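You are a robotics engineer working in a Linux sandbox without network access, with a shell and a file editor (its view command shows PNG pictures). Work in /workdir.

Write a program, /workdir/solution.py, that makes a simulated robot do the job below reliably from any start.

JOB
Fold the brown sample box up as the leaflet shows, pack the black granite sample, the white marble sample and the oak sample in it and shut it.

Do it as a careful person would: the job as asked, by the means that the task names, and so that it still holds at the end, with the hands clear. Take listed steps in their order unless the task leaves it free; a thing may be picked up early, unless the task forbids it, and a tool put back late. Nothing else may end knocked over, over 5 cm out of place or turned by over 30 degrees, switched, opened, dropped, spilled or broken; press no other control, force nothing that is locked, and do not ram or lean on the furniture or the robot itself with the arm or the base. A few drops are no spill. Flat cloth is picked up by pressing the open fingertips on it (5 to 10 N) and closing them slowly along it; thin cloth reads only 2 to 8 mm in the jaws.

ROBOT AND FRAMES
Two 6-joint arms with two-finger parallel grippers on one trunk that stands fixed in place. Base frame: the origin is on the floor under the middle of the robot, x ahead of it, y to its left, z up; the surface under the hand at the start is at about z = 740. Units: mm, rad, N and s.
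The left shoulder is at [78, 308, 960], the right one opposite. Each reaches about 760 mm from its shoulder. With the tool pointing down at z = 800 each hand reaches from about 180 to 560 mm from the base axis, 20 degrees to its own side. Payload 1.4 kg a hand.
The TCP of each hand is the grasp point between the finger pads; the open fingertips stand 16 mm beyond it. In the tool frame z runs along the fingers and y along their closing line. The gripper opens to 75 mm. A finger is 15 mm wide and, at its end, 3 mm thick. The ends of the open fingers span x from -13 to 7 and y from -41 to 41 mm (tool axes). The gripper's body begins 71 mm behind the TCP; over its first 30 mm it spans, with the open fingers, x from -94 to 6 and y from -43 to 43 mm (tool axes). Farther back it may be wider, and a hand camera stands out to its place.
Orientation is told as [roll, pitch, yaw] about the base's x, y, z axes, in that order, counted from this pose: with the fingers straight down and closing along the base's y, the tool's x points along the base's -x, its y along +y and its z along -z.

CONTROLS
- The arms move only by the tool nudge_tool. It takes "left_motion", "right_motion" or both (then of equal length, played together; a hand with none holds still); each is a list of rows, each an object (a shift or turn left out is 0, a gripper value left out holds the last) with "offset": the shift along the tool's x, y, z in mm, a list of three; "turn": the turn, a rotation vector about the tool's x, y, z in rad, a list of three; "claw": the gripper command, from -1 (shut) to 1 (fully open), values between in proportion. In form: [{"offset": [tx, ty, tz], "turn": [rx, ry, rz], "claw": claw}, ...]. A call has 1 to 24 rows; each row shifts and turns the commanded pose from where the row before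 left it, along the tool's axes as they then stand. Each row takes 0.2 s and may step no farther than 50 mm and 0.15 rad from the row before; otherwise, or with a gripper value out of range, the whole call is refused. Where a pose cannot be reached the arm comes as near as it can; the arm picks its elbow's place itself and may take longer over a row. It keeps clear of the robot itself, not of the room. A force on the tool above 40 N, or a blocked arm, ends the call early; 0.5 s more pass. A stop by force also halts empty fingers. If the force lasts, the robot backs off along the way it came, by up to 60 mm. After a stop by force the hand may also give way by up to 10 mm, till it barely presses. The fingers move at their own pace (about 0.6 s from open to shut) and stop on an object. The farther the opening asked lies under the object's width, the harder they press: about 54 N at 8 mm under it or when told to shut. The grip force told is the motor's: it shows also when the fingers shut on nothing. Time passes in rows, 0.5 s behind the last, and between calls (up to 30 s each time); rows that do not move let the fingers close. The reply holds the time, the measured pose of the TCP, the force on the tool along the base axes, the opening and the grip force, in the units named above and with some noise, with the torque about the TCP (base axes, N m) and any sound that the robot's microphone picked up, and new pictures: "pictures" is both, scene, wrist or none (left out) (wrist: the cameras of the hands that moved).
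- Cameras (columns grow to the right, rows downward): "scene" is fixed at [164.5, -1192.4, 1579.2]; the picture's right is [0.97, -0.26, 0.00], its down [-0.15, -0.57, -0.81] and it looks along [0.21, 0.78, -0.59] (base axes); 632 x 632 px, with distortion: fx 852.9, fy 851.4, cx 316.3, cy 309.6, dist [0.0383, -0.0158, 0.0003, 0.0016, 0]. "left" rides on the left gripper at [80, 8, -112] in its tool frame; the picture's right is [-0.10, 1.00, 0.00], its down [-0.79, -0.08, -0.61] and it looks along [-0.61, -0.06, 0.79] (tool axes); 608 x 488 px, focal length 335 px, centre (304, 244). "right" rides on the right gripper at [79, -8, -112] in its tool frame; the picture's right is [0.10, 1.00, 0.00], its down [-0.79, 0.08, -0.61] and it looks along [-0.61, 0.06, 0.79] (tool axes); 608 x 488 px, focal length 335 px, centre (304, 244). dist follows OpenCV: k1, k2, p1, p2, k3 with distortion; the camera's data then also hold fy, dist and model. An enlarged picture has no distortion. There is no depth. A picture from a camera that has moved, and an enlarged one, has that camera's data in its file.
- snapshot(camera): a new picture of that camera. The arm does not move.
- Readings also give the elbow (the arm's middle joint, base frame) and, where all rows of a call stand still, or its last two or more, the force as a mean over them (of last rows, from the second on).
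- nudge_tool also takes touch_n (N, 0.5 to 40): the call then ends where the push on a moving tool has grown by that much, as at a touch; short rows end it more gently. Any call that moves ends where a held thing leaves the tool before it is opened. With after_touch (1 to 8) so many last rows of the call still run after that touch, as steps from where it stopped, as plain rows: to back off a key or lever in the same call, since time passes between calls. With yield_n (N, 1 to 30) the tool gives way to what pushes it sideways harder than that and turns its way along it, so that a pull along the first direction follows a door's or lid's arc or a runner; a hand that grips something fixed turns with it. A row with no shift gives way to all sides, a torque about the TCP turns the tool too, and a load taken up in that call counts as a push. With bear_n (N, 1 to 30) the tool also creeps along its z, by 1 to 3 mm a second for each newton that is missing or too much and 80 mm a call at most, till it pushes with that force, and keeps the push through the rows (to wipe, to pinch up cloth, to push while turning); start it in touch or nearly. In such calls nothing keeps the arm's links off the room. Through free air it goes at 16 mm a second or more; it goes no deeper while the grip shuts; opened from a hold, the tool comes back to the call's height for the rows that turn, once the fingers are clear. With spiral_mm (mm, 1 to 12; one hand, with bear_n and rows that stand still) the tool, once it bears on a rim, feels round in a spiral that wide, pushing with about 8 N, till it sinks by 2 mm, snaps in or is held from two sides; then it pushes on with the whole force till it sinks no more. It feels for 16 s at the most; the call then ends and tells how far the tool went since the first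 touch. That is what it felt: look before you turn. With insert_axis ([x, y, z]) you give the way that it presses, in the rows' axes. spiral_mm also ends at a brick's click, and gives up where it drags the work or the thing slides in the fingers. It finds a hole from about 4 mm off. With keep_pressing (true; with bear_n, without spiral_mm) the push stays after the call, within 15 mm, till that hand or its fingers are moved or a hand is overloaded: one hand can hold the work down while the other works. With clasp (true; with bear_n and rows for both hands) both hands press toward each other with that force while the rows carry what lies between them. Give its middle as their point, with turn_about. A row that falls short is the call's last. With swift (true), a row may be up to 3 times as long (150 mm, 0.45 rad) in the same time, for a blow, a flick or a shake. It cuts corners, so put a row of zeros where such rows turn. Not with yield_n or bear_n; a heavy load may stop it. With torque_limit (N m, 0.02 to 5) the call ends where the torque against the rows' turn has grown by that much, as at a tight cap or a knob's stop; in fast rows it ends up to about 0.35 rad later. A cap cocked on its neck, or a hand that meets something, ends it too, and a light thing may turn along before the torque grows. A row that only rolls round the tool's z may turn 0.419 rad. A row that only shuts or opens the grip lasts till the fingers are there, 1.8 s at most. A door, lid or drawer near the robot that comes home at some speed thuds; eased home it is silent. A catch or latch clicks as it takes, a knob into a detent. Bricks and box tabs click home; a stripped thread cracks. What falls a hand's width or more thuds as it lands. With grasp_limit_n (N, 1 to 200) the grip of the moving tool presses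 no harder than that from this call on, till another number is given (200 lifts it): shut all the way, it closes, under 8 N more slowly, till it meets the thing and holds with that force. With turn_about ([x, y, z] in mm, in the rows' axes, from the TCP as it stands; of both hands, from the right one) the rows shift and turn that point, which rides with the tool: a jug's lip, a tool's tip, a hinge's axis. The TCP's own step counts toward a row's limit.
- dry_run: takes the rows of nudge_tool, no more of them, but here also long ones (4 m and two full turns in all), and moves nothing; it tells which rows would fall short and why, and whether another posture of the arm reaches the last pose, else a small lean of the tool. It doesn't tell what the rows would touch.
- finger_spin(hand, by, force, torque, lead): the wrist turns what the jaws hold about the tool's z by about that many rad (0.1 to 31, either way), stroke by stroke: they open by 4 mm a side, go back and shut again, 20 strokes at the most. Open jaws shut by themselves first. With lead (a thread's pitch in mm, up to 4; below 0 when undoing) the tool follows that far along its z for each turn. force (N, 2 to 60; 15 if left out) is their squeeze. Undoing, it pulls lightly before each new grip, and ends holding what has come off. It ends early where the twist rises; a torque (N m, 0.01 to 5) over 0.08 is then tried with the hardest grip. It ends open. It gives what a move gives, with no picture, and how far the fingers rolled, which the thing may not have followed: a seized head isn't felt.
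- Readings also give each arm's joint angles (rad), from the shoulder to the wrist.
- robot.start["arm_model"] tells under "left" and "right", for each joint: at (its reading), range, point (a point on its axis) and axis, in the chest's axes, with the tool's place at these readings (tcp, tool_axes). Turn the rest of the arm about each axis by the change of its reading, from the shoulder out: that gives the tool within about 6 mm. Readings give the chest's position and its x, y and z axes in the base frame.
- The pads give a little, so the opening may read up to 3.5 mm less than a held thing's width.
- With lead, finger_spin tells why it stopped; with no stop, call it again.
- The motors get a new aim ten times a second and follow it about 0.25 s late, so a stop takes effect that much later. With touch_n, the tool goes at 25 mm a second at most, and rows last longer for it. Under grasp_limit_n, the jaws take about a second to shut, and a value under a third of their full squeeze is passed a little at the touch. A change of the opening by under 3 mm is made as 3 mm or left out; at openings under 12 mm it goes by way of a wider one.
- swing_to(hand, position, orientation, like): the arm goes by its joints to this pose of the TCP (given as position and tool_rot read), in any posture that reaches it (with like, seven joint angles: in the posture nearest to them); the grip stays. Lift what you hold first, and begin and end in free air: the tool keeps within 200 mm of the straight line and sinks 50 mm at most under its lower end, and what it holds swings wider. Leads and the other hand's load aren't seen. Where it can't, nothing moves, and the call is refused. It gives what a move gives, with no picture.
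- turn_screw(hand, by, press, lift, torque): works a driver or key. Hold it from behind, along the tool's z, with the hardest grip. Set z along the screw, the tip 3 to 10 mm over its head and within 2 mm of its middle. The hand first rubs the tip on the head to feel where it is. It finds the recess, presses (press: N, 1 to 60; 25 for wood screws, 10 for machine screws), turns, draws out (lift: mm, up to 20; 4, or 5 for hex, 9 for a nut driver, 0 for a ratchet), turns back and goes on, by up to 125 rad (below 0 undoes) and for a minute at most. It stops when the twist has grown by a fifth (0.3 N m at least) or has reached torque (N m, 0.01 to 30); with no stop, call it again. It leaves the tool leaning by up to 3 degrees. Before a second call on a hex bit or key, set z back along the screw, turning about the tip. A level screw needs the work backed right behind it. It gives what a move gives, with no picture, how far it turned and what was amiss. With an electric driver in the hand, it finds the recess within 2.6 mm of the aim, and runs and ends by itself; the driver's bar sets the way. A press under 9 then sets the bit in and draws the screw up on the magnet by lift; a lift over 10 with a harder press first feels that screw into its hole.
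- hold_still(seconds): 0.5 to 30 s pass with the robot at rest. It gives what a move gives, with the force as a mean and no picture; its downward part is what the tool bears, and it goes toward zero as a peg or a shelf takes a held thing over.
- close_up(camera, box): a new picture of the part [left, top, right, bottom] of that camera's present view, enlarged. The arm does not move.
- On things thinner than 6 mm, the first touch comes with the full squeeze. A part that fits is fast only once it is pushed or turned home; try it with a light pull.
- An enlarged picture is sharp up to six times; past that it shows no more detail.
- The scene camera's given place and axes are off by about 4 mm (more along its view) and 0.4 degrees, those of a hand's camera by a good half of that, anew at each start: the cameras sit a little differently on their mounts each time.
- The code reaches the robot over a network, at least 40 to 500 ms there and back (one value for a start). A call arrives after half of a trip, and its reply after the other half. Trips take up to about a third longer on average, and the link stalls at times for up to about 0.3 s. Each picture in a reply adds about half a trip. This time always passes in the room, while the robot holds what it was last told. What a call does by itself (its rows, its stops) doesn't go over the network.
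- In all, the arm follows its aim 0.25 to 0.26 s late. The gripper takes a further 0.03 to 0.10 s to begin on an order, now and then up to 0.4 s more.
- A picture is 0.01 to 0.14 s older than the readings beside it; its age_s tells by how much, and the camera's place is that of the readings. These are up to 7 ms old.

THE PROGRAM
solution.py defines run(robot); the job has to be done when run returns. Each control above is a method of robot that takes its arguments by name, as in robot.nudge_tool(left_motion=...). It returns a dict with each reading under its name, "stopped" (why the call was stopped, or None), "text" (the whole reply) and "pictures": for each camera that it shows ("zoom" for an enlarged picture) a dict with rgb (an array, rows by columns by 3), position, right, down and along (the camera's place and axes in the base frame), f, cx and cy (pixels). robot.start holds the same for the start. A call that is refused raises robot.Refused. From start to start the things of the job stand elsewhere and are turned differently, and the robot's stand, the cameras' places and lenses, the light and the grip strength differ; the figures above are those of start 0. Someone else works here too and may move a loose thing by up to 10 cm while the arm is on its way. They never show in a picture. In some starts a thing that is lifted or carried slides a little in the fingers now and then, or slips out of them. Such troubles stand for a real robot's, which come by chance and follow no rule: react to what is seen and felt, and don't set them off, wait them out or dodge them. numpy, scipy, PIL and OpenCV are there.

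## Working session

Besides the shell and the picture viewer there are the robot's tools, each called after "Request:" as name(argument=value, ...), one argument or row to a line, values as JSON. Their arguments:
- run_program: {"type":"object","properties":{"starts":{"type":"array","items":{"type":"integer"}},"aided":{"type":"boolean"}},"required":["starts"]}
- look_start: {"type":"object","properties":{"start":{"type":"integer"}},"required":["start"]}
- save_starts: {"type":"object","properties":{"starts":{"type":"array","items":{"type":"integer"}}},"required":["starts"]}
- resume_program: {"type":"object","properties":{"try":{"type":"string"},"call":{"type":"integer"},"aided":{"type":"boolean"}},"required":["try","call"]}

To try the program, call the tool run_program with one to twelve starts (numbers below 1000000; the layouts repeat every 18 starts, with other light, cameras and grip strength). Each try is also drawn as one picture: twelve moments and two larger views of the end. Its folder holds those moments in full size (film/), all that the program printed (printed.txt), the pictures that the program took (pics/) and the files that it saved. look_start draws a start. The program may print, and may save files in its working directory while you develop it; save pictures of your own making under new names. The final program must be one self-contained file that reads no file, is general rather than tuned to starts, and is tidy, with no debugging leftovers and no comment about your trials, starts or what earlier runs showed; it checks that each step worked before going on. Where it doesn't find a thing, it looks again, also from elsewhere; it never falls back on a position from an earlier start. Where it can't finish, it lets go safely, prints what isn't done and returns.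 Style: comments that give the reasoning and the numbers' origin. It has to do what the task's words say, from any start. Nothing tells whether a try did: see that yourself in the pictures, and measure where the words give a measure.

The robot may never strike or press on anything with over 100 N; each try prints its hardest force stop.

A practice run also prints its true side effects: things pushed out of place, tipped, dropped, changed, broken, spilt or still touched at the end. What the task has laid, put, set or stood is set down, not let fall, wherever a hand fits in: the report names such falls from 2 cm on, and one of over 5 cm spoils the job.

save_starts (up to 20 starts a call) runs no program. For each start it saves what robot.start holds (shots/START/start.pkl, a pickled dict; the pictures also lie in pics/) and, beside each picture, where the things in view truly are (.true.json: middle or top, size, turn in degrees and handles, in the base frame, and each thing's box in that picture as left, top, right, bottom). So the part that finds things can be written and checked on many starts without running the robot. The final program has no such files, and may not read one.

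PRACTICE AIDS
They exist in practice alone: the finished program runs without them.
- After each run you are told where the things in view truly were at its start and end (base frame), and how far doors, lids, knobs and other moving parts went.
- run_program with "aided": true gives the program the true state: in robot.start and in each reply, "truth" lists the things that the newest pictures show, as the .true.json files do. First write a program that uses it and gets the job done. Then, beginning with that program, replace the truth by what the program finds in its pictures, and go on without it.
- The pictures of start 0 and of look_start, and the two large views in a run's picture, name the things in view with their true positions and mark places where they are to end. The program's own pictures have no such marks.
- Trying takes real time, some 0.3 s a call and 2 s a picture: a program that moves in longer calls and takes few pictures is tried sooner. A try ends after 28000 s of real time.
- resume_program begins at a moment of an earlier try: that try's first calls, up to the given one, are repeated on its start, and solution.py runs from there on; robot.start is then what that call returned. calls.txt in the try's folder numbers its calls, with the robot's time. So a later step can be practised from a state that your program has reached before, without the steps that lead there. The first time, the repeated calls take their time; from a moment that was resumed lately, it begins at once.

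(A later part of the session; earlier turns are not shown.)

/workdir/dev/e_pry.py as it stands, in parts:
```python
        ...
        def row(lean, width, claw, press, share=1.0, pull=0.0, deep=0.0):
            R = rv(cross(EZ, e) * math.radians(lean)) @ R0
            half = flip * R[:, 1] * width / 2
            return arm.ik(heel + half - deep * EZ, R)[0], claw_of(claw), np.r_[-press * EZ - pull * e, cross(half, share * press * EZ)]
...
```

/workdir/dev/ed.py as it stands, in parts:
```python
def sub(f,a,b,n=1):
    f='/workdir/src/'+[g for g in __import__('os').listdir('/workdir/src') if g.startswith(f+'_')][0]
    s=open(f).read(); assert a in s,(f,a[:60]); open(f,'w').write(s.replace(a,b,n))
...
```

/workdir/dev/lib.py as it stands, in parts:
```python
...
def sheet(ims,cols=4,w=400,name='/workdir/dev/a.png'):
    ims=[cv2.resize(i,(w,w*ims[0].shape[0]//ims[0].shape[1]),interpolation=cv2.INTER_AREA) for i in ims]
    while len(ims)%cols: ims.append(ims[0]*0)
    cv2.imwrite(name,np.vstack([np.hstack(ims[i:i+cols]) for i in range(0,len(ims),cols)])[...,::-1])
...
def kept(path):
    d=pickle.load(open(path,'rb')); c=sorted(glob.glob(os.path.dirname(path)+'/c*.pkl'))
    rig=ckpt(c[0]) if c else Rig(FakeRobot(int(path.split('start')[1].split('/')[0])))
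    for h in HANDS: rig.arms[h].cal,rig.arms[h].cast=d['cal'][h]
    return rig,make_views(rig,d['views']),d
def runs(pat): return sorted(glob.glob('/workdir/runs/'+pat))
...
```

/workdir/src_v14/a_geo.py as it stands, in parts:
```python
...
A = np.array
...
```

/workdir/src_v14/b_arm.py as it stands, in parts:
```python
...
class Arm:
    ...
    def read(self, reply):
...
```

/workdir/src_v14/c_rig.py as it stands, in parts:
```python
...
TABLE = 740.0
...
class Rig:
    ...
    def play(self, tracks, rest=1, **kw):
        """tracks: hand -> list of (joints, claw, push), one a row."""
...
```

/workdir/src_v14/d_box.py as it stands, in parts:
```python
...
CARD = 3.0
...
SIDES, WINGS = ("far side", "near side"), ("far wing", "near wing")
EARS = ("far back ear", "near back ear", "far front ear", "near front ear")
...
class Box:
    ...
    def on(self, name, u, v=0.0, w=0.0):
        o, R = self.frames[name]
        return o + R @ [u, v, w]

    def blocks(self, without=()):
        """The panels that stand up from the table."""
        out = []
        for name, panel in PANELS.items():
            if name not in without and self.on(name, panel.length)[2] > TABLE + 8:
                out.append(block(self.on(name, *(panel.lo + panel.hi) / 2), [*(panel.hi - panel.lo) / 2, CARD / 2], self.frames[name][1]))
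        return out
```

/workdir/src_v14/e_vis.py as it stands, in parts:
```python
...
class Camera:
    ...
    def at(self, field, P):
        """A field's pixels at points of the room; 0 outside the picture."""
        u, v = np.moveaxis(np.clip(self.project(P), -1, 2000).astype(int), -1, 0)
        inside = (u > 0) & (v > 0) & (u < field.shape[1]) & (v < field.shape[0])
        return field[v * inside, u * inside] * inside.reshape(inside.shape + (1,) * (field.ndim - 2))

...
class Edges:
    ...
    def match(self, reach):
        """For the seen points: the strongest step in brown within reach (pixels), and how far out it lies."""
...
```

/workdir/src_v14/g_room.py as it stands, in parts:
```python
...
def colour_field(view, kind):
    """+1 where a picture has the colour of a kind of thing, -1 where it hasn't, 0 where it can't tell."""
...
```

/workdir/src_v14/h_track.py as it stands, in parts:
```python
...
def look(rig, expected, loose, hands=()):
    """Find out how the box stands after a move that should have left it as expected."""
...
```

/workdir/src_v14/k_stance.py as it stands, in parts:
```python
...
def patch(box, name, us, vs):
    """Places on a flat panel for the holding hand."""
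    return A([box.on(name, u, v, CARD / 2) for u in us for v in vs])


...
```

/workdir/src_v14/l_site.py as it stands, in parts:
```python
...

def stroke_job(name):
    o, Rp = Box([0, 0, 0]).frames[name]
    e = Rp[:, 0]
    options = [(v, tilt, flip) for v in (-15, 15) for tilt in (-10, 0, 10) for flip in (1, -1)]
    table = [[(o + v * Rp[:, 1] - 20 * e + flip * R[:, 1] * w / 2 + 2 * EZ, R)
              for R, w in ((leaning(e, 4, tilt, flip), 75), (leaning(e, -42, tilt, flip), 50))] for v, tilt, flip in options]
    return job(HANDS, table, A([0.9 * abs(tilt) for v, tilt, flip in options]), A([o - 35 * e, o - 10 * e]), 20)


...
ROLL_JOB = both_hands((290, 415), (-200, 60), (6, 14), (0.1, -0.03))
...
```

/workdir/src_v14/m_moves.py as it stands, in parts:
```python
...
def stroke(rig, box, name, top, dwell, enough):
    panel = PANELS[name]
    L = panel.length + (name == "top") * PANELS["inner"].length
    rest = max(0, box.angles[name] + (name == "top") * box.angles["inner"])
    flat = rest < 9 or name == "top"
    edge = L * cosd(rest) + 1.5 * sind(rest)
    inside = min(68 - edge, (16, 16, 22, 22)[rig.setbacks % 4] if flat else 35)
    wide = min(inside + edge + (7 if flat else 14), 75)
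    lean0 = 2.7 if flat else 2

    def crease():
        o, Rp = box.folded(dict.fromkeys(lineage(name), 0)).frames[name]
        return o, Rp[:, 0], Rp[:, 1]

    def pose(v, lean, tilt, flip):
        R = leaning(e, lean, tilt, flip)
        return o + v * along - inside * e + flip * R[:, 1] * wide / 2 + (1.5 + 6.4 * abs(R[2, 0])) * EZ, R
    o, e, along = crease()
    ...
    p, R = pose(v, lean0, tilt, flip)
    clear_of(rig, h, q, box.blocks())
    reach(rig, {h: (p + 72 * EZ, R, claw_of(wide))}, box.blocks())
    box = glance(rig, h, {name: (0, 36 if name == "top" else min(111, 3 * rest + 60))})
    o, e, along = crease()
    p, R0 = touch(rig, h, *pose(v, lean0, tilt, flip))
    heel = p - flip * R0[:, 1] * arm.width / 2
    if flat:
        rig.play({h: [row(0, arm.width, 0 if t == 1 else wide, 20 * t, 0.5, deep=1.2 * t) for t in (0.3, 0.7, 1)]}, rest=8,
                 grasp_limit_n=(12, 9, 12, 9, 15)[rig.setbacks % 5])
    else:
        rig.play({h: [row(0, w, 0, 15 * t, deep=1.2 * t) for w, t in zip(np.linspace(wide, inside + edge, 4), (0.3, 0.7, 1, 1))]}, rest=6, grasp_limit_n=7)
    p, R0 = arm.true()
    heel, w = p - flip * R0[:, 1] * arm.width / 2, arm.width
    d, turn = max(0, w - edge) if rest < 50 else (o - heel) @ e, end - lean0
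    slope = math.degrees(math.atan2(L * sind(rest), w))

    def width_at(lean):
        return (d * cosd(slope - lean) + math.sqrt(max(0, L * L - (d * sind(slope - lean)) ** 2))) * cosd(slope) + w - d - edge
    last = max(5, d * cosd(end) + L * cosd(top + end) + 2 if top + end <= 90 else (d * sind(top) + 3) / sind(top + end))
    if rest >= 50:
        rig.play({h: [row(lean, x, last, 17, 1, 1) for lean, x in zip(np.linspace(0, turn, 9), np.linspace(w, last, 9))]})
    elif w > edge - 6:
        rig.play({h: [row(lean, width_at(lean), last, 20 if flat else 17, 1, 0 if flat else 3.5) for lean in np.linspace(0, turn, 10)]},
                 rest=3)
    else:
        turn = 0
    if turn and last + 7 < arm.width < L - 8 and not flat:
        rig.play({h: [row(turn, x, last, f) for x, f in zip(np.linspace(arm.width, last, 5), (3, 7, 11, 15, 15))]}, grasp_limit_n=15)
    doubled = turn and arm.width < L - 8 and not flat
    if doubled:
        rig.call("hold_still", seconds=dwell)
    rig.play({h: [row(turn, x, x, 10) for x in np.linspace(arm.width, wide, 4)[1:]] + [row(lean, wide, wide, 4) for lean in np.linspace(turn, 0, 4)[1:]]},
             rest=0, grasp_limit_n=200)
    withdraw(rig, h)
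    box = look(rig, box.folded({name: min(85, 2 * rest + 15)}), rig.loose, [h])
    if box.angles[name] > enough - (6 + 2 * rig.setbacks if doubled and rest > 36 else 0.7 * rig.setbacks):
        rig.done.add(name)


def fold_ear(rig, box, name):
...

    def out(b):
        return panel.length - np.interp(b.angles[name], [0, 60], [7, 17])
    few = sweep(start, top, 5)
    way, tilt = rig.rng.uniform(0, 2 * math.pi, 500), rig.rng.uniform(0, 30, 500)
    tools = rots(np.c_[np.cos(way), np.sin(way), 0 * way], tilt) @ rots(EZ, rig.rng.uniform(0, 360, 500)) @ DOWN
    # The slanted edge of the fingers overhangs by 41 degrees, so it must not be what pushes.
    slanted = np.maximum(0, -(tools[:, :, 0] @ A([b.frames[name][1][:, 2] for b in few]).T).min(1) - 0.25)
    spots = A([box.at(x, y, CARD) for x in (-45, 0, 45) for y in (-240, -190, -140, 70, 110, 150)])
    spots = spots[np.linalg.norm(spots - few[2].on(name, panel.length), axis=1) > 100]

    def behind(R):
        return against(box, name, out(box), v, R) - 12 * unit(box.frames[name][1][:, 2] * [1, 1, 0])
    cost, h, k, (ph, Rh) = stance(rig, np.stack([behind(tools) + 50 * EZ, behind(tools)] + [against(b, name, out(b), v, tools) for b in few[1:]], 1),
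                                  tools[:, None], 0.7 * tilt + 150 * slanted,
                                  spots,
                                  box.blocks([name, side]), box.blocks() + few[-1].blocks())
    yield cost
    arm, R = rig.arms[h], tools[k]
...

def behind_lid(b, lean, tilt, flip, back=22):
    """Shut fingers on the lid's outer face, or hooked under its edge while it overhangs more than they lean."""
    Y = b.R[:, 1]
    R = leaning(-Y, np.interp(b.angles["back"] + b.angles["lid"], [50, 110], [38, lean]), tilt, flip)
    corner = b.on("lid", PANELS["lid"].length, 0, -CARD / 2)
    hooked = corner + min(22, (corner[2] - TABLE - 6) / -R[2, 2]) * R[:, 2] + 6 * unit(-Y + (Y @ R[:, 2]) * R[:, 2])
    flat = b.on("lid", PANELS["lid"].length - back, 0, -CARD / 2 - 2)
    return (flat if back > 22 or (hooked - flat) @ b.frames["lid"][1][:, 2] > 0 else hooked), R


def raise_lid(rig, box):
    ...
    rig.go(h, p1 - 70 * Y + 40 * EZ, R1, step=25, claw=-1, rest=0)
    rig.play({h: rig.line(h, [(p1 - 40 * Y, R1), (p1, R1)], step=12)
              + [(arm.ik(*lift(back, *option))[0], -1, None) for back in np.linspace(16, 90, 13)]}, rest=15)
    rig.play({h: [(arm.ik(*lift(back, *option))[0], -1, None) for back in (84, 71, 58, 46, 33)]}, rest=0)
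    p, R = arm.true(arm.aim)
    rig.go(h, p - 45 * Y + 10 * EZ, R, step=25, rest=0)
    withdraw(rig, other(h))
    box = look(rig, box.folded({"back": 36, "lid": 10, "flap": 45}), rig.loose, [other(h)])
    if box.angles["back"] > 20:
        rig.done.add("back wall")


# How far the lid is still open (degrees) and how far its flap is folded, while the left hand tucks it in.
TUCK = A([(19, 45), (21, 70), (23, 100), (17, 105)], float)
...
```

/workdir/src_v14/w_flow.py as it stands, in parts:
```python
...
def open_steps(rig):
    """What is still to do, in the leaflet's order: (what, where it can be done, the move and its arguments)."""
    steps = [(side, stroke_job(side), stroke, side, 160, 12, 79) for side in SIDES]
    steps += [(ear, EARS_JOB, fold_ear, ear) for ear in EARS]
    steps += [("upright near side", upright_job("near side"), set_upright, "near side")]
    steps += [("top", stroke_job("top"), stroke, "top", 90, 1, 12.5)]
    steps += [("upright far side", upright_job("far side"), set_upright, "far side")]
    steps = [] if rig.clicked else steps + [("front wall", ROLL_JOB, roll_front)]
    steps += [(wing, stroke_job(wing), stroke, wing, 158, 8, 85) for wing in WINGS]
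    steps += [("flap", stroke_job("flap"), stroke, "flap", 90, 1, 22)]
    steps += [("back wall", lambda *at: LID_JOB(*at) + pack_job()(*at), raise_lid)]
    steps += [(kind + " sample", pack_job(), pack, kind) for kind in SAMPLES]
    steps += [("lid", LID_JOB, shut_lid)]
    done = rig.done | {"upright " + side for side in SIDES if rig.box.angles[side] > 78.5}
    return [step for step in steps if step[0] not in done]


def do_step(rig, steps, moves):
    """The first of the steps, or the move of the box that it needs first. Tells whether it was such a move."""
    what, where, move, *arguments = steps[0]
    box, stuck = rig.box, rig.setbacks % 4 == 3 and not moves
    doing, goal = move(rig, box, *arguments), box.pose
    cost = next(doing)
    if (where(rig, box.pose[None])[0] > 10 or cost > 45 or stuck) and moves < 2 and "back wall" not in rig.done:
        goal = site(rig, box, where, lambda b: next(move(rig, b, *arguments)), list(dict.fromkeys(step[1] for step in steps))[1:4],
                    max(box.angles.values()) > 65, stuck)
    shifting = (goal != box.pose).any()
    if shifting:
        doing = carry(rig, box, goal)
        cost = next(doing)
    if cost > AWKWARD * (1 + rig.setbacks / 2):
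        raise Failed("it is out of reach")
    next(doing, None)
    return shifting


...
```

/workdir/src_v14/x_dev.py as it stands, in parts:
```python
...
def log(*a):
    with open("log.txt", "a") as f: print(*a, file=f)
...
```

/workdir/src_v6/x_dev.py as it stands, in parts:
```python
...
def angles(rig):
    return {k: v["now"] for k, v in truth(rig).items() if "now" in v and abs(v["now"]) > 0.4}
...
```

```bash
cd /workdir && cat > dev/knock.py <<'EOF'
# which steps change the rest angle of panels that are not their business
import sys,re,glob
sys.path.insert(0,'/workdir/dev'); from lg import blocks
for f in sorted(glob.glob('/workdir/runs/%s/log.txt'%sys.argv[1])):
    ang={}; out=[]
    for b in blocks(f):
        m=re.match(r'STEP (.*) call (\d+)',b[0]); 
        if not m: continue
        ab=''.join(w[0] for w in m[1].split()) if ' ' in m[1] else m[1]; a0=dict(ang)
        if m[1]=='front wall': ab='roll'
        if any(l.startswith('  site') for l in b) and any("choose" in l and "'" in l for l in b): ab='carry'
        for l in b:
            if l.startswith('     '):
                for k,v in re.findall(r' ([a-z]{2,})(-?\d+)(?= |$)',l): ang[k]=int(v)
        for k in sys.argv[2:]:
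            if k!=ab and ab!='lid' and abs(ang.get(k,0)-a0.get(k,0))>2: out.append('%s@%s:%s %d>%d'%(ab,m[2],k,a0.get(k,0),ang[k]))
        if ab=='bw': out.append('['+' '.join('%d'%a0.get(k,0) for k in sys.argv[2:])+']')
    print(f.split('/')[-2][:3],f.split('start')[1].split('/')[0],*out)
EOF
python3 dev/knock.py '07[367]*' fbe nbe fw nw | cut -c1-200
```

```text
073 36 [87 86 89 85]
073 38 [87 88 88 89]
073 41 [83 88 86 86]
073 42
073 43
073 44
073 45 [82 88 97 90]
073 47 [84 85 96 86]
073 48 [86 86 91 97]
073 49 [85 86 91 96]
073 50 ufs@338:fbe 84>75
073 53 [87 88 96 84]
076 54
076 55 [83 87 98 94]
076 57 [87 85 87 84]
076 58 [82 92 88 88] [82 92 88 88] [82 92 88 88] [82 91 88 88] [82 91 88 88] [82 91 88 88]
076 60 [88 88 87 85]
076 61 fs@100:fbe 0>-3
076 62
076 64 [82 88 90 87]
076 68
076 69 [86 89 91 88]
076 70
076 78 [86 87 96 91]
077 72 [92 90 93 89]
077 73 [91 89 98 89]
077 76 roll@333:fbe 85>77 bw@503:fbe 77>85 [77 94 96 89] [85 94 96 89] [85 94 96 89] [85 94 96 89] [85 94 96 89] [85 94 96 89]
077 77 [93 90 87 90]
077 79 [93 93 86 92]
077 80 [89 91 87 87]
077 81 [88 90 90 88]
077 82
077 86 [86 89 89 82]
077 87 [87 92 91 96]
077 88 [88 93 89 89] os@588:fbe 88>85
077 96 [90 92 91 88]
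```

```bash
cd /workdir && awk '/^STEP/{p=($0~/call (333|503|5[2-4][0-9]) /)} p' runs/077_start76/log.txt | cut -c1-150 | sed 's/^ *//' | awk '/^STEP/{n=0;k++} {n++} (k==1&&(n<12||/fbe/))||(k>1&&k<4)'; grep -n "fbe" runs/077_start76/log.txt | head -8 | cut -c1-150
```

```text
STEP front wall call 333 t604 
stance left 48
335 t610  l(-16,448,157.2) e(-4,-2,-3) w74.8 g0 F1 
337 t614  r(-3,-68,72.4) e(-3,-2,-4) w39.8 g0 F2 
339 t616  l(-61,191,66.3) e(-1,3,-4) w0.0 g45 F3 
glance l [-0.4  2.5  0.1] 0.99
341 t618  r(-2,-70,10.4) e(-2,-1,-3) w39.8 g0 F2 
342 t620  r(3,-68,6.8) e(3,0,5) w39.8 g0 F5 
343 t622  r(4,-69,6.3) e(1,-1,1) w39.5 g0 F19 
344 t624  l(-65,193,3.2) e(-5,1,-4) w0.0 g46 F3 
345 t628  l(-58,97,68.2) e(2,22,44) w56.2 g0 F2 front78 top30 inner10
372 t681  r(2,-67,6.8) e(-1,0,0) w61.5 g0 F3 fbe77 box(-16,18,10)^0
look 378 lrr [0.84, 0.98, 0.92] [322.2 -46.8  17.7] front89 top88 inner92 fs89 ns89 | err [1.6 0.1 0.3] fbe8 cpu0.9
STEP back wall call 503 t940 
stance right 35
505 t945  l(105,224,111.9) e(75,204,36) w59.8 g0 F-1 
506 t948  l(28,23,75.0) e(-2,3,-1) w59.8 g0 F0 
508 t951  r(-5,-308,72.8) e(-5,2,-1) w49.8 g0 F1 
glance r [-0.1 -1.1 -0. ] 0.96
510 t953  l(31,22,12.2) e(0,1,-1) w59.8 g0 F2 
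511 t955  l(30,21,5.5) e(-0,-0,3) w59.8 g0 F5 
512 t956  l(31,21,5.3) e(1,-0,1) w59.5 g0 F15 
513 t958  r(-4,-308,19.6) e(-4,2,2) w49.8 g0 F3 
514 t961  r(0,-298,14.8) e(0,-10,1) w9.5 g6 F-1 flap41
515 t965  r(0,-281,23.9) e(0,-1,8) w4.2 g7 F6 flap89
516 t970  r(-1,-192,174.1) e(-0,1,-5) w2.5 g14 F-6 lid43 flap41 fbe78
517 t972  r(-1,-278,79.8) e(-1,-3,-3) w2.8 g11 F-0 lid17 flap51
518 t974  r(-1,-275,80.7) e(-1,-0,-2) w45.0 g0 F-1 flap47
519 t975  r(-7,-291,118.0) e(7,-3,-0) w45.0 g0 F-3 back3
520 t976  r(8,-344,52.6) e(-1,-4,-7) w0.0 g41 F0 
521 t981  r(2,-107,179.5) e(2,-67,6) w0.0 g41 F-2 lid76
522 t985  r(-1,-40,172.3) e(-1,-0,-1) w0.0 g41 F-3 lid38 fbe85
523 t988  r(8,-235,100.6) e(-1,-2,-2) w0.0 g41 F1 lid29 flap45
524 t989  r(13,-282,111.5) e(4,-3,-1) w0.0 g40 F0 back2 flap42
525 t991  l(30,20,76.0) e(-1,-1,1) w59.8 g0 F-4 
528 t994  r(-91,-251,213.2) e(1,1,2) w74.5 g0 F2 back4 box(-2,5,-0)^0
531 t999  r(-53,-271,215.4) e(-3,-1,-2) w74.5 g0 F-2  box(-2,5,-0)^0
534 t1005  l(-19,13,223.5) e(-2,-0,1) w74.8 g0 F-3 lid37 box(-2,5,-0)^0
537 t1011  l(-94,-3,206.1) e(-1,0,-0) w74.8 g0 F2  box(-2,5,-0)^0
look 538 lrrll [0.67, 0.94, 0.99, 0.98, 0.98] [318.6 -30.2  11.9] back8 lid31 flap53 | err [ 1.  -1.4 -0.5] lid-6 flap10 back4 cpu11.6
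STEP back wall call 538 t1011 setbacks 1
stance right 38
540 t1018  l(33,23,75.2) e(3,3,-1) w59.8 g0 F3 
542 t1022  r(-2,-223,177.3) e(-2,0,-2) w49.5 g0 F2 
glance r [-1.3 -2.   0.6] 0.73
544 t1024  l(34,24,13.4) e(2,3,0) w59.8 g0 F2  box(1,3,-0)^0
545 t1026  l(32,22,5.3) e(0,1,3) w59.8 g0 F4  box(1,3,-0)^0
546 t1027  l(34,22,5.2) e(1,0,1) w59.5 g0 F18  box(1,3,-0)^0
547 t1029  r(-3,-258,134.3) e(-3,0,-1) w49.5 g0 F2  box(1,3,-0)^0
548 t1032  r(-2,-243,115.5) e(-2,1,-3) w2.5 g48 F2 lid34 flap61
549 t1036  r(-2,-278,16.2) e(-2,2,1) w2.8 g12 F2 lid1 flap94
550 t1041  r(0,-188,173.6) e(0,5,-5) w2.8 g12 F-7 lid38 flap38
551 t1043  r(1,-273,79.6) e(1,2,-4) w2.8 g12 F-1 lid14 flap47
552 t1045  r(-0,-273,79.8) e(-0,2,-3) w45.0 g0 F-0 
553 t1046  r(-2,-290,123.8) e(5,-2,4) w45.0 g0 F-2 back8
554 t1047  r(3,-342,53.2) e(-1,-2,-5) w0.0 g33 F0 
555 t1052  r(-1,-106,178.0) e(-1,-67,5) w0.0 g34 F-3 lid73
556 t1056  r(-2,-42,171.7) e(-2,-2,-1) w0.0 g34 F-0 lid86 flap61 fbe96
557 t1058  r(2,-236,99.8) e(-3,-4,-1) w0.0 g34 F1 lid29 flap108 fbe85
558 t1060  r(8,-281,109.7) e(4,-3,-2) w0.0 g34 F1 back4 flap56
559 t1062  l(34,22,74.3) e(2,-0,-1) w59.8 g0 F-2 
562 t1066  r(-83,-244,173.9) e(-1,1,-2) w74.8 g0 F-2 
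look 563 lr [0.89, 0.91] [322.6 -30.8  12.5] back8 lid26 flap55 | err [ 3.9 -1.   0.1] lid-3 cpu1.7
98:     132 t232  r(77,-15,8.5) e(-7,1,-6) w13.2 g6 F18 fs136 ffe-2 fbe-2
99:     133 t234  r(83,-15,15.0) e(11,2,11) w6.5 g1 F2 fs132 ffe-1 fbe-1 SLIP
100:     134 t236  r(79,-15,9.6) e(7,1,6) w7.5 g7 F17 fs137 ffe-3 fbe-3
101:     135 t248 hold_ r(79,-15,9.3) e(7,1,6) w7.5 g7 F16 ffe-4 fbe-5
102:     136 t251  r(113,-15,1.1) e(6,2,1) w74.8 g0 F5 fs82 ffe-1 fbe-1
172:     211 t388  r(61,-69,24.7) e(-14,-23,3) w0.0 g42 F2 fs80 fbe117
173:     212 t392  r(74,-48,21.0) e(-1,-2,-1) w0.0 g42 F0 fs77 fbe151
174:     213 t394  r(65,-106,22.5) e(-1,-2,-1) w0.0 g42 F-2 fbe85
```

```bash
cd /workdir && awk '/^STEP oak/{n++} n>=1&&n<=3' runs/077_start77/log.txt | cut -c1-150 | sed 's/^ *//' | head -50; ls runs/077_start77/v09*; cat > /tmp/a.py <<'EOF'
exec(open('/workdir/dev/lib.py').read())
ims=[]
for f in runs('077_start77/v09*_sample.pkl')[:4]:
    rig,views,d=kept(f); print(f[-18:],len(views),d['sample'])
    v=views[-1]; fld=colour_field(v,'oak'); ims+=[v.rgb,np.dstack([((fld+1)*127).astype(np.uint8)]*3)]
sheet(ims,4,380)
EOF
python3 /tmp/a.py
```

```text
STEP oak sample call 885 t1609 
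choose left 10 (0, 20, -1, 1)
887 t1613  l(206,247,90.8) e(-1,4,1) w75.1 g0 F-0 
sample oak [554.  189.8 113. ] ([569.0, 175.0, 762.0], 114.0)
889 t1615  l(205,248,43.0) e(-1,1,-0) w75.1 g0 F2 
890 t1618  l(207,246,9.7) e(0,-0,5) w75.1 g0 F4 
891 t1619  l(206,246,13.5) e(-0,-1,-0) w75.1 g0 F-4 
892 t1621  l(206,246,14.3) e(-0,-1,1) w49.1 g60 F-0 
893 t1623  l(208,245,82.1) e(2,-1,-3) w49.1 g60 F-3 
895 t1625  l(140,133,79.6) e(140,174,-0) w0.0 g44 F1  SLIP
896 t1628  l(-5,-37,67.3) e(-5,4,-13) w0.0 g44 F0 
FAILED Failed('the oak sample has slipped out') ['do_step', 'pack']
897 t1629 swing 
898 t1630  l(-5,-37,67.3) e(0,-0,0) w0.0 g44 F-1 
899 t1632  l(-5,-37,67.0) e(-0,-0,-0) w21.9 g0 F-2 
900 t1633  l(-4,-39,117.0) e(0,-3,-3) w21.9 g0 F-4 
904 t1636  l(-101,-21,145.8) e(-3,2,-1) w75.1 g0 F2 
look 905 lrl [0.81, 0.96, 0.94] [356.4 -66.8   2.4]  | err [ 0.1  1.  -0.2] lid3 cpu1.2
STEP oak sample call 905 t1636 setbacks 1
907 t1640  l(-72,156,241.8) e(-1,-0,-1) w75.1 g0 F3 
910 t1646  l(88,80,173.0) e(-2,-1,-1) w75.1 g0 F-3 
sample oak [529.6 106.2 109.5] ([539.0, 95.0, 758.0], 112.0)
choose left 13 (0, 20, -1, 1)
913 t1652  l(179,165,90.1) e(-2,-1,-0) w75.1 g0 F-0 
sample oak None ([539.0, 95.0, 758.0], 112.0)
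FAILED Moved() ['do_step', 'pack']
STEP oak sample call 914 t1652 setbacks 2
916 t1657  l(123,128,121.5) e(-2,2,-4) w75.1 g0 F-0 
919 t1662  l(117,263,255.9) e(-2,-2,-2) w75.1 g0 F3 
sample oak [529.6 106.2 109.5] ([539.0, 95.0, 758.0], 112.0)
choose left 13 (0, 20, -1, 1)
922 t1665  l(180,168,87.1) e(-0,3,-3) w75.1 g0 F-0 
sample oak None ([539.0, 95.0, 758.0], 112.0)
FAILED Moved() ['do_step', 'pack']
runs/077_start77/v0905_look.pkl
runs/077_start77/v0911_sample.pkl
runs/077_start77/v0914_sample.pkl
runs/077_start77/v0920_sample.pkl
runs/077_start77/v0923_sample.pkl
runs/077_start77/v0929_sample.pkl
runs/077_start77/v0935_sample.pkl
runs/077_start77/v0939_sample.pkl
runs/077_start77/v0945_sample.pkl
runs/077_start77/v0948_sample.pkl
runs/077_start77/v0954_sample.pkl
runs/077_start77/v0960_sample.pkl
runs/077_start77/v0966_sample.pkl
runs/077_start77/v0973_sample.pkl
runs/077_start77/v0976_sample.pkl
7/v0911_sample.pkl 2 oak
7/v0914_sample.pkl 1 oak
7/v0920_sample.pkl 2 oak
7/v0923_sample.pkl 1 oak
```

View /workdir/dev/a.png

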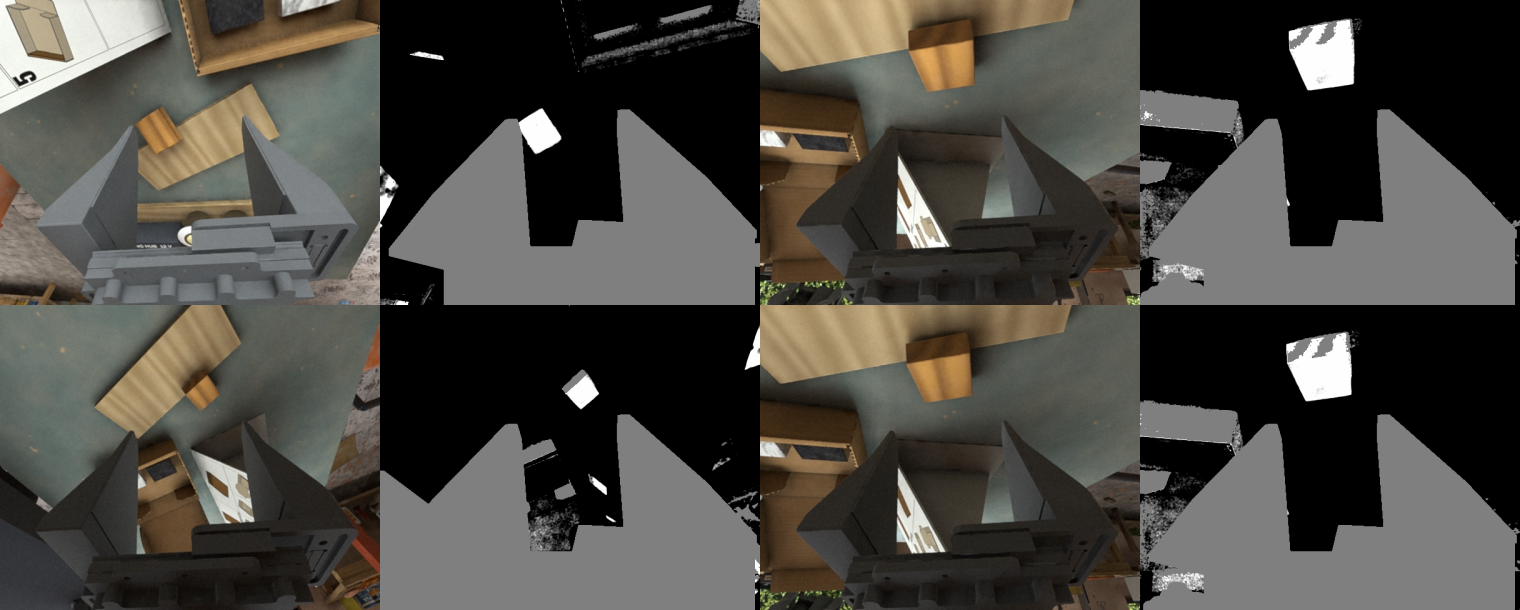

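```bash
cd /workdir && for f in runs/07[367]*/log.txt; do echo -n "$(echo $f | sed 's/runs.0//;s/_start/_/;s/.log.txt//'): "; grep -o "heard: [a-z, ]*\|slipped out\|Moved()\|isn't in the jaws\|doesn't go down" $f | sed 's/heard: //' | sort | uniq -c | awk '{$1=$1; printf "%s; ", $0}'; echo -n " | "; done; echo; grep -h -A3 "heard" runs/077_start96/log.txt runs/077_start87/log.txt | cut -c1-140; sed -n 1,75p src/e_vis.py
```

```text
73_36: 1 click, click;  | 73_38: 1 click, click;  | 73_41: 1 click, click;  | 73_42:  | 73_43:  | 73_44:  | 73_45: 1 click, click;  | 73_47: 1 Moved(); 1 click, click;  | 73_48: 1 click, click;  | 73_49: 1 click, click;  | 73_50:  | 73_53: 1 click, click; 1 slipped out;  | 76_54: 13 Moved(); 1 thud;  | 76_55: 1 click, click;  | 76_57: 1 click, click;  | 76_58: 1 Moved(); 1 click, click;  | 76_60: 1 Moved(); 1 click, click;  | 76_61:  | 76_62: 1 click, click;  | 76_64: 1 click, click;  | 76_68:  | 76_69: 1 click, click;  | 76_70: 1 Moved();  | 76_78: 1 click, click;  | 77_72: 1 click, click;  | 77_73: 1 click, click;  | 77_76: 1 click, click;  | 77_77: 5 Moved(); 1 click, click; 2 slipped out;  | 77_79: 1 click, click;  | 77_80: 1 click, click;  | 77_81: 1 click, click; 1 slipped out;  | 77_82: 1 click, click;  | 77_86: 2 Moved(); 1 click, click;  | 77_87: 1 click, click;  | 77_88: 1 click, click;  | 77_96: 1 click, click;  | 
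     486 t1087  l(58,78,17.5) e(-2,0,1) w8.6 g53 F26 top83 inner98 fs89 ns89 ! heard: click, click
     487 t1090  l(58,73,17.3) e(-2,-5,0) w21.6 g0 F26 inner96
     488 t1092  l(58,75,19.1) e(-2,-3,-3) w29.5 g0 F-4 
     489 t1095  l(58,75,114.0) e(-2,-3,-6) w29.5 g0 F-3 
--
     383 t790  l(57,69,19.6) e(-3,-9,3) w21.6 g0 F24 top85 inner94 box(-1,-4,-0)^0 ! heard: click, click
     384 t792  l(58,79,19.3) e(-2,1,-3) w29.7 g0 F-3  box(-1,-4,-0)^0
     385 t795  l(58,75,118.8) e(-2,-3,-1) w29.7 g0 F-3  box(-1,-4,-0)^0
     386 t797  r(-25,-67,75.2) e(3,0,0) w39.6 g0 F-3  box(-1,-4,-0)^0


# ---------------------------------------------------------------- pictures
# Corners of a finger, from the middle of its tip's inner edge, and the gripper's body in the right hand's picture.
FINGER_HULL = A([(6.5, 0, 0), (6.5, 3, 0), (-6.2, 0, 0), (-93, 0, -67), (6.5, 0, -87), (6.5, 22, -65), (6.5, 26, -90)])
BODY_IN_PICTURE = A([(15, 372), (285, 358), (295, 400), (500, 400), (500, 488), (15, 488)])
PLATE_POINTS = pose_grid(range(-156, 165, 20), range(-420, 421, 20), (800, 850))
CARD_OVER_TABLE = 0.565  # in log(red / blue); a camera's colour cast shifts both alike


class Camera:
    """A hand's camera at a posture of its arm."""

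    def __init__(self, rig, h, q):
        self.arm, self.mate = rig.arms[h], rig.arms[other(h)]
        self.q, self.width, self.mate_q, self.mate_width = q, self.arm.width, self.mate.q, self.mate.width
        self.f, self.centre = self.arm.f, self.arm.centre
        self.place()

    def place(self):
        """Place the camera by the arm's calibration as it now is, and mark what the robot itself hides."""
        self.tip, R = self.arm.true(self.q)
        self.p, self.R = self.arm.camera(self.tip, R)
        self.home = self.p, self.R
        hidden = np.zeros(self.arm.shape, np.uint8)
        cv2.fillPoly(hidden, [BODY_IN_PICTURE if self.arm.side < 0 else BODY_IN_PICTURE * [-1, 1] + [608, 0]], 1)
        for side in (1, -1):
            corners = self.project(self.tip + ((FINGER_HULL + [0, self.width / 2, 0]) * [1, side, 1]) @ R.T)
            cv2.fillConvexPoly(hidden, cv2.convexHull(corners.astype(np.int32)), 1)
        for centre, radius in zip(*self.mate.balls(self.mate_q + self.mate.cal[:6], self.mate_width)):
            depth = (centre - self.p) @ self.R[:, 2]
            if depth > 30:
                cv2.circle(hidden, self.project(centre).astype(int), int((radius + 5) * self.f / depth), 1, -1)
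        ahead = PLATE_POINTS[(PLATE_POINTS - self.p) @ self.R[:, 2] > 10]
        if len(ahead):
            cv2.fillConvexPoly(hidden, cv2.convexHull(self.project(ahead).astype(np.int32)), 1)
        self.open = 1 - cv2.dilate(hidden, np.ones((13, 13), np.uint8))

    def project(self, P):
        d = (P - self.p) @ self.R
        return self.centre + self.f * d[..., :2] / np.maximum(d[..., 2:], 5)

    def at(self, field, P):
        """A field's pixels at points of the room; 0 outside the picture."""
        u, v = np.moveaxis(np.clip(self.project(P), -1, 2000).astype(int), -1, 0)
        inside = (u > 0) & (v > 0) & (u < field.shape[1]) & (v < field.shape[0])
        return field[v * inside, u * inside] * inside.reshape(inside.shape + (1,) * (field.ndim - 2))

    def move(self, shift, turn):
        self.p, self.R = self.tip + shift + rv(turn) @ (self.p - self.tip), rv(turn) @ self.R


class View(Camera):
    """A picture from a hand's camera, taken now."""

    def __init__(self, rig, h):
        self.rgb = rig.call("snapshot", camera=h)["pictures"][h]["rgb"]
        super().__init__(rig, h, rig.arms[h].q + rig.arms[h].lag)

    def place(self):
        super().place()
        colour = cv2.GaussianBlur(self.rgb.astype(np.float32), (0, 0), 0.7) + 8
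        red, green, blue = np.moveaxis(colour, -1, 0)
        # In strong light the red channel is full before the others; card and table both have green^2 = 1.12 red blue.
        red = np.where(red > 256, np.maximum(red, green * green / blue / 1.12), red)
        self.light = green
        self.warmth = np.log(red / blue) - self.arm.cast[0]
        self.green = cv2.GaussianBlur(np.log(green * green / red / blue), (0, 0), 2) - self.arm.cast[1]
        self.brown = red - blue * math.exp(self.arm.cast[0])
        self.card = np.clip((self.warmth - CARD_OVER_TABLE / 2) / 0.12, -1, 1) * self.open
        self.table = (np.abs(self.warmth) < 0.25) & (self.green > -0.045) & (self.open > 0)


def placed(poses, P):
    """Points of a thing at the origin, for each of a stack of poses (x, y, degrees)."""
```

```bash
cd /workdir && cat > /tmp/p.py <<'EOF'
exec(open('/workdir/dev/ed.py').read())
# (a) pry
sub('m','''    inside = min(68 - edge, (16, 16, 22, 22)[rig.setbacks % 4] if flat else 35)
''','''    radial = name in SIDES + WINGS
    inside = min(68 - edge, (16, 16, 20, 20)[rig.setbacks % 4] + 3 * radial if flat else 35)
''')
sub('m','''    lean0 = 2.7 if flat else 2
''','''    lean0 = 2.7 if flat and not radial else (2, 2, 2.6, 2, 1.5)[rig.setbacks % 5]
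''')
sub('m','''        rig.play({h: [row(0, arm.width, 0 if t == 1 else wide, 20 * t, 0.5, deep=1.2 * t) for t in (0.3, 0.7, 1)]}, rest=8,
                 grasp_limit_n=(12, 9, 12, 9, 15)[rig.setbacks % 5])
''','''        rig.play({h: [row(0, arm.width, claw, 21 * t, 0.5, deep=1.2 * t) for t, claw in ((0.3, wide), (0.7, wide), (1, wide), (1, 0))]}, rest=7,
                 grasp_limit_n=(12, 12, 15)[rig.setbacks % 3] + 4 * radial)
''')
sub('m','''    elif w > edge - 6:
        rig.play({h: [row(lean, width_at(lean), last, 20 if flat else 17, 1, 0 if flat else 3.5) for lean in np.linspace(0, turn, 10)]},
                 rest=3)
    else:
        turn = 0
''','''    elif w < edge - 6:
        turn = 0
    elif flat:
        rig.play({h: [row(lean, width_at(lean), last, 21) for lean in (0, -1, -3, -6, -9, -12, -15, -18)]}, rest=0)
        turn = turn if arm.width > edge - 3 else -18
        rig.play({h: [row(lean, width_at(lean), last, 21) for lean in np.arange(turn, -17, 5)[::-1]]}, rest=3, grasp_limit_n=12)
    else:
        rig.play({h: [row(lean, width_at(lean), last, 17, 1, 3.5) for lean in np.linspace(0, turn, 10)]}, rest=3)
''')
# (d) wings are not let off for having been doubled
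sub('m','''    if box.angles[name] > enough - (6 + 2 * rig.setbacks if doubled and rest > 36 else 0.7 * rig.setbacks):
''','''    if box.angles[name] > enough - (6 + 2 * rig.setbacks if name in SIDES and doubled and rest > 36 else rig.setbacks):
''')
sub('w','wing, 158, 8, 85)','wing, 158, 8, 84.5)')
# (b) ears
sub('m','''    spots = A([box.at(x, y, CARD) for x in (-45, 0, 45) for y in (-240, -190, -140, 70, 110, 150)])
    spots = spots[np.linalg.norm(spots - few[2].on(name, panel.length), axis=1) > 100]
''','''    spots = np.vstack([patch(box, flat, us, (-45, 0, 45))
                       for flat, us in (("lid", (12, 62, 112)), ("base", (20 if rig.clicked else 70,)), ("front", (28,)), ("inner", (15,)))])
    spots = spots[(spots[:, 2] < TABLE + 7) & (np.linalg.norm(spots - few[2].on(name, panel.length), axis=1) > 100)]
''')
sub('m','''def behind_lid(''','''def inspect(rig, box):
    """The back ears and the wings must still stand square, for they can't be folded again once the lid is up."""
    yield 0
    names = EARS[:2] + WINGS * (box.angles["back"] + box.angles["lid"] < 5)
    box = look(rig, box, dict.fromkeys(names, (60, 104)))
    slack = {name for name in names if box.angles[name] < 83.5 - rig.setbacks}
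    rig.done = rig.done - slack if slack else rig.done | {"inspection"}


def behind_lid(''')
sub('m','''    if box.angles["back"] > 20:
        rig.done.add("back wall")
''','''    if box.angles["back"] > 20:
        rig.done.add("back wall")
    else:
        rig.done -= {"inspection", min(EARS[:2], key=box.angles.get)}
''')
sub('w','''    steps = [] if rig.clicked else steps + [("front wall", ROLL_JOB, roll_front)]
''','''    steps = [step for step in steps if "back ear" in step[0]] if rig.clicked else steps + [("front wall", ROLL_JOB, roll_front)]
''')
sub('w','''    steps += [("back wall",''','''    steps += [("inspection", anywhere, inspect)]
    steps += [("back wall",''')
sub('w','list(dict.fromkeys(step[1] for step in steps))[1:4]','list(dict.fromkeys(step[1] for step in steps if step[1] != anywhere))[1:4]')
sub('l','''def stroke_job(''','''def anywhere(rig, poses):
    return np.zeros(len(poses))


def stroke_job(''')
EOF
python3 /tmp/p.py; grep -h "^STEP \(flap\|top\)" -A9 runs/077_start7[2-9]/log.txt | grep "flap[3-9][0-9]\|top[2-9][0-9]" | head -12 | cut -c1-120; sed -n '/^def search/,/^class/p' src/e_vis.py; sed -n '/^def viewpoints/,/^def high_views/p' src/f_survey.py
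```

```text
     529 t995  r(-18,-290,16.1) e(-1,-2,-3) w38.4 g4 F18 flap55
     497 t932  r(-16,-286,17.4) e(0,0,-2) w39.8 g5 F18 flap55 nbe94
     370 t648  r(-19,144,19.3) e(-4,2,-4) w47.0 g4 F17 top34 inner13 ffe82 box(-1,-3,0)^0
     789 t1445  r(-14,-271,19.8) e(1,0,1) w47.2 g0 F20 flap82
     790 t1448  r(-16,-295,2.9) e(-1,-3,1) w74.8 g0 F7 flap41
     532 t953  r(-16,-284,15.6) e(-3,1,-3) w39.4 g5 F18 flap54 box(-1,5,1)^0
def search(parts, poses, step, size):
    """The pose at which outlines best part a colour from its surroundings, from coarse to fine, and its score.

    parts: (view, field that is +1 on the colour and -1 off it, outline points, their outward normals).
    """
    while True:
        score = 0
        for view, field, P, N in parts:
            k = max(1, int(step / 6))
            points = np.vstack([P[::k] - step * N[::k], P[::k] + step * N[::k]])
            signs = np.repeat([k, -k], len(points) // 2)
            score = score + np.concatenate([view.at(field, placed(some, points)) @ signs
                                            for some in np.array_split(poses, 1 + len(poses) // 1000)])
        if step < 4:
            return poses[score.argmax()], score.max()
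        step /= 2
        near = pose_grid(*[(-1, 0, 1)] * 3) * [step, step, math.degrees(step / size)]
        poses = np.unique((poses[np.argsort(-score)[:int(4 * step)], None] + near).reshape(-1, 3).round(3), axis=0)


# ---------------------------------------------------------------- seeing the box
def edge_points():
    """Every 6 mm round each panel: the panel, the panel whose crease this is (0 at a cut edge), place, outward normal."""
    rows = []
    for k, (name, panel) in enumerate(PANELS.items()):
        creases = [(j, p) for j, p in enumerate(PANELS.values()) if p.parent == name or (j == k and p.parent)]
        for a, b in zip(panel.outline, np.roll(panel.outline, -1, 0)):
            length, t = np.linalg.norm(b - a), unit(b - a)
            n = A([t[1], -t[0]]) * np.sign(A([t[1], -t[0]]) @ (a - panel.outline.mean(0)))
            for s in np.linspace(3, length - 3, max(1, int(length / 6))):
                u, v = a + s * t
                crease = 0
                for j, p in creases:
                    uj, vj, _ = (panel.at + panel.axes @ [u, v, 0] - p.at) @ p.axes
                    if abs(uj) < 0.8 and p.lo[1] < vj < p.hi[1]:
                        crease = j
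                tab = name == "inner" and n[0] > 0.9 and 33.5 < abs(v) < 67
                rows.append((k, crease, u + 3.2 * tab, v, 0, *n, 0))
    rows = A(rows)
    return rows[:, 0].astype(int), rows[:, 1].astype(int), rows[:, 2:5], rows[:, 5:]


def half_planes(outline):
    hull = cv2.convexHull(outline.astype(np.float32))[:, 0].astype(float)
    t = unit(np.roll(hull, -1, 0) - hull)
    n = np.c_[t[:, 1], -t[:, 0]]
    n *= np.sign(dot(n, hull - hull.mean(0)))[:, None]
    return np.resize(np.c_[n, -dot(n, hull)], (8, 3))


def lineage(name):
    return [name] + lineage(PANELS[name].parent) if PANELS[name].parent else []


EDGE_PANEL, EDGE_CREASE, EDGE_AT, EDGE_OUT = edge_points()
ALL = np.full(len(NAMES), True)
BOUNDS = A([half_planes(panel.outline) for panel in PANELS.values()])
MOVES_WITH = A([[crease in lineage(name) for crease in NAMES] for name in NAMES])


def first_hit(box, eye, P, own):
    """How far along the rays from the eye to P (1 at P) a panel other than their own is met; inf if none is."""
    e = np.einsum("kij,ki->kj", box.axes, eye - box.origins)[:, None]
    d = (P - eye) @ box.axes
    t = -e[..., 2] / (d[..., 2] + 1e-9)
    hit = e + t[..., None] * d
    hit[..., 2] = 1
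    inside = ((hit @ np.swapaxes(BOUNDS, 1, 2)).max(-1) < 0.5) & (t > 0)
    inside[own, np.arange(len(P))] = False
    return np.where(inside, t, np.inf).min(0)


class Edges:
```

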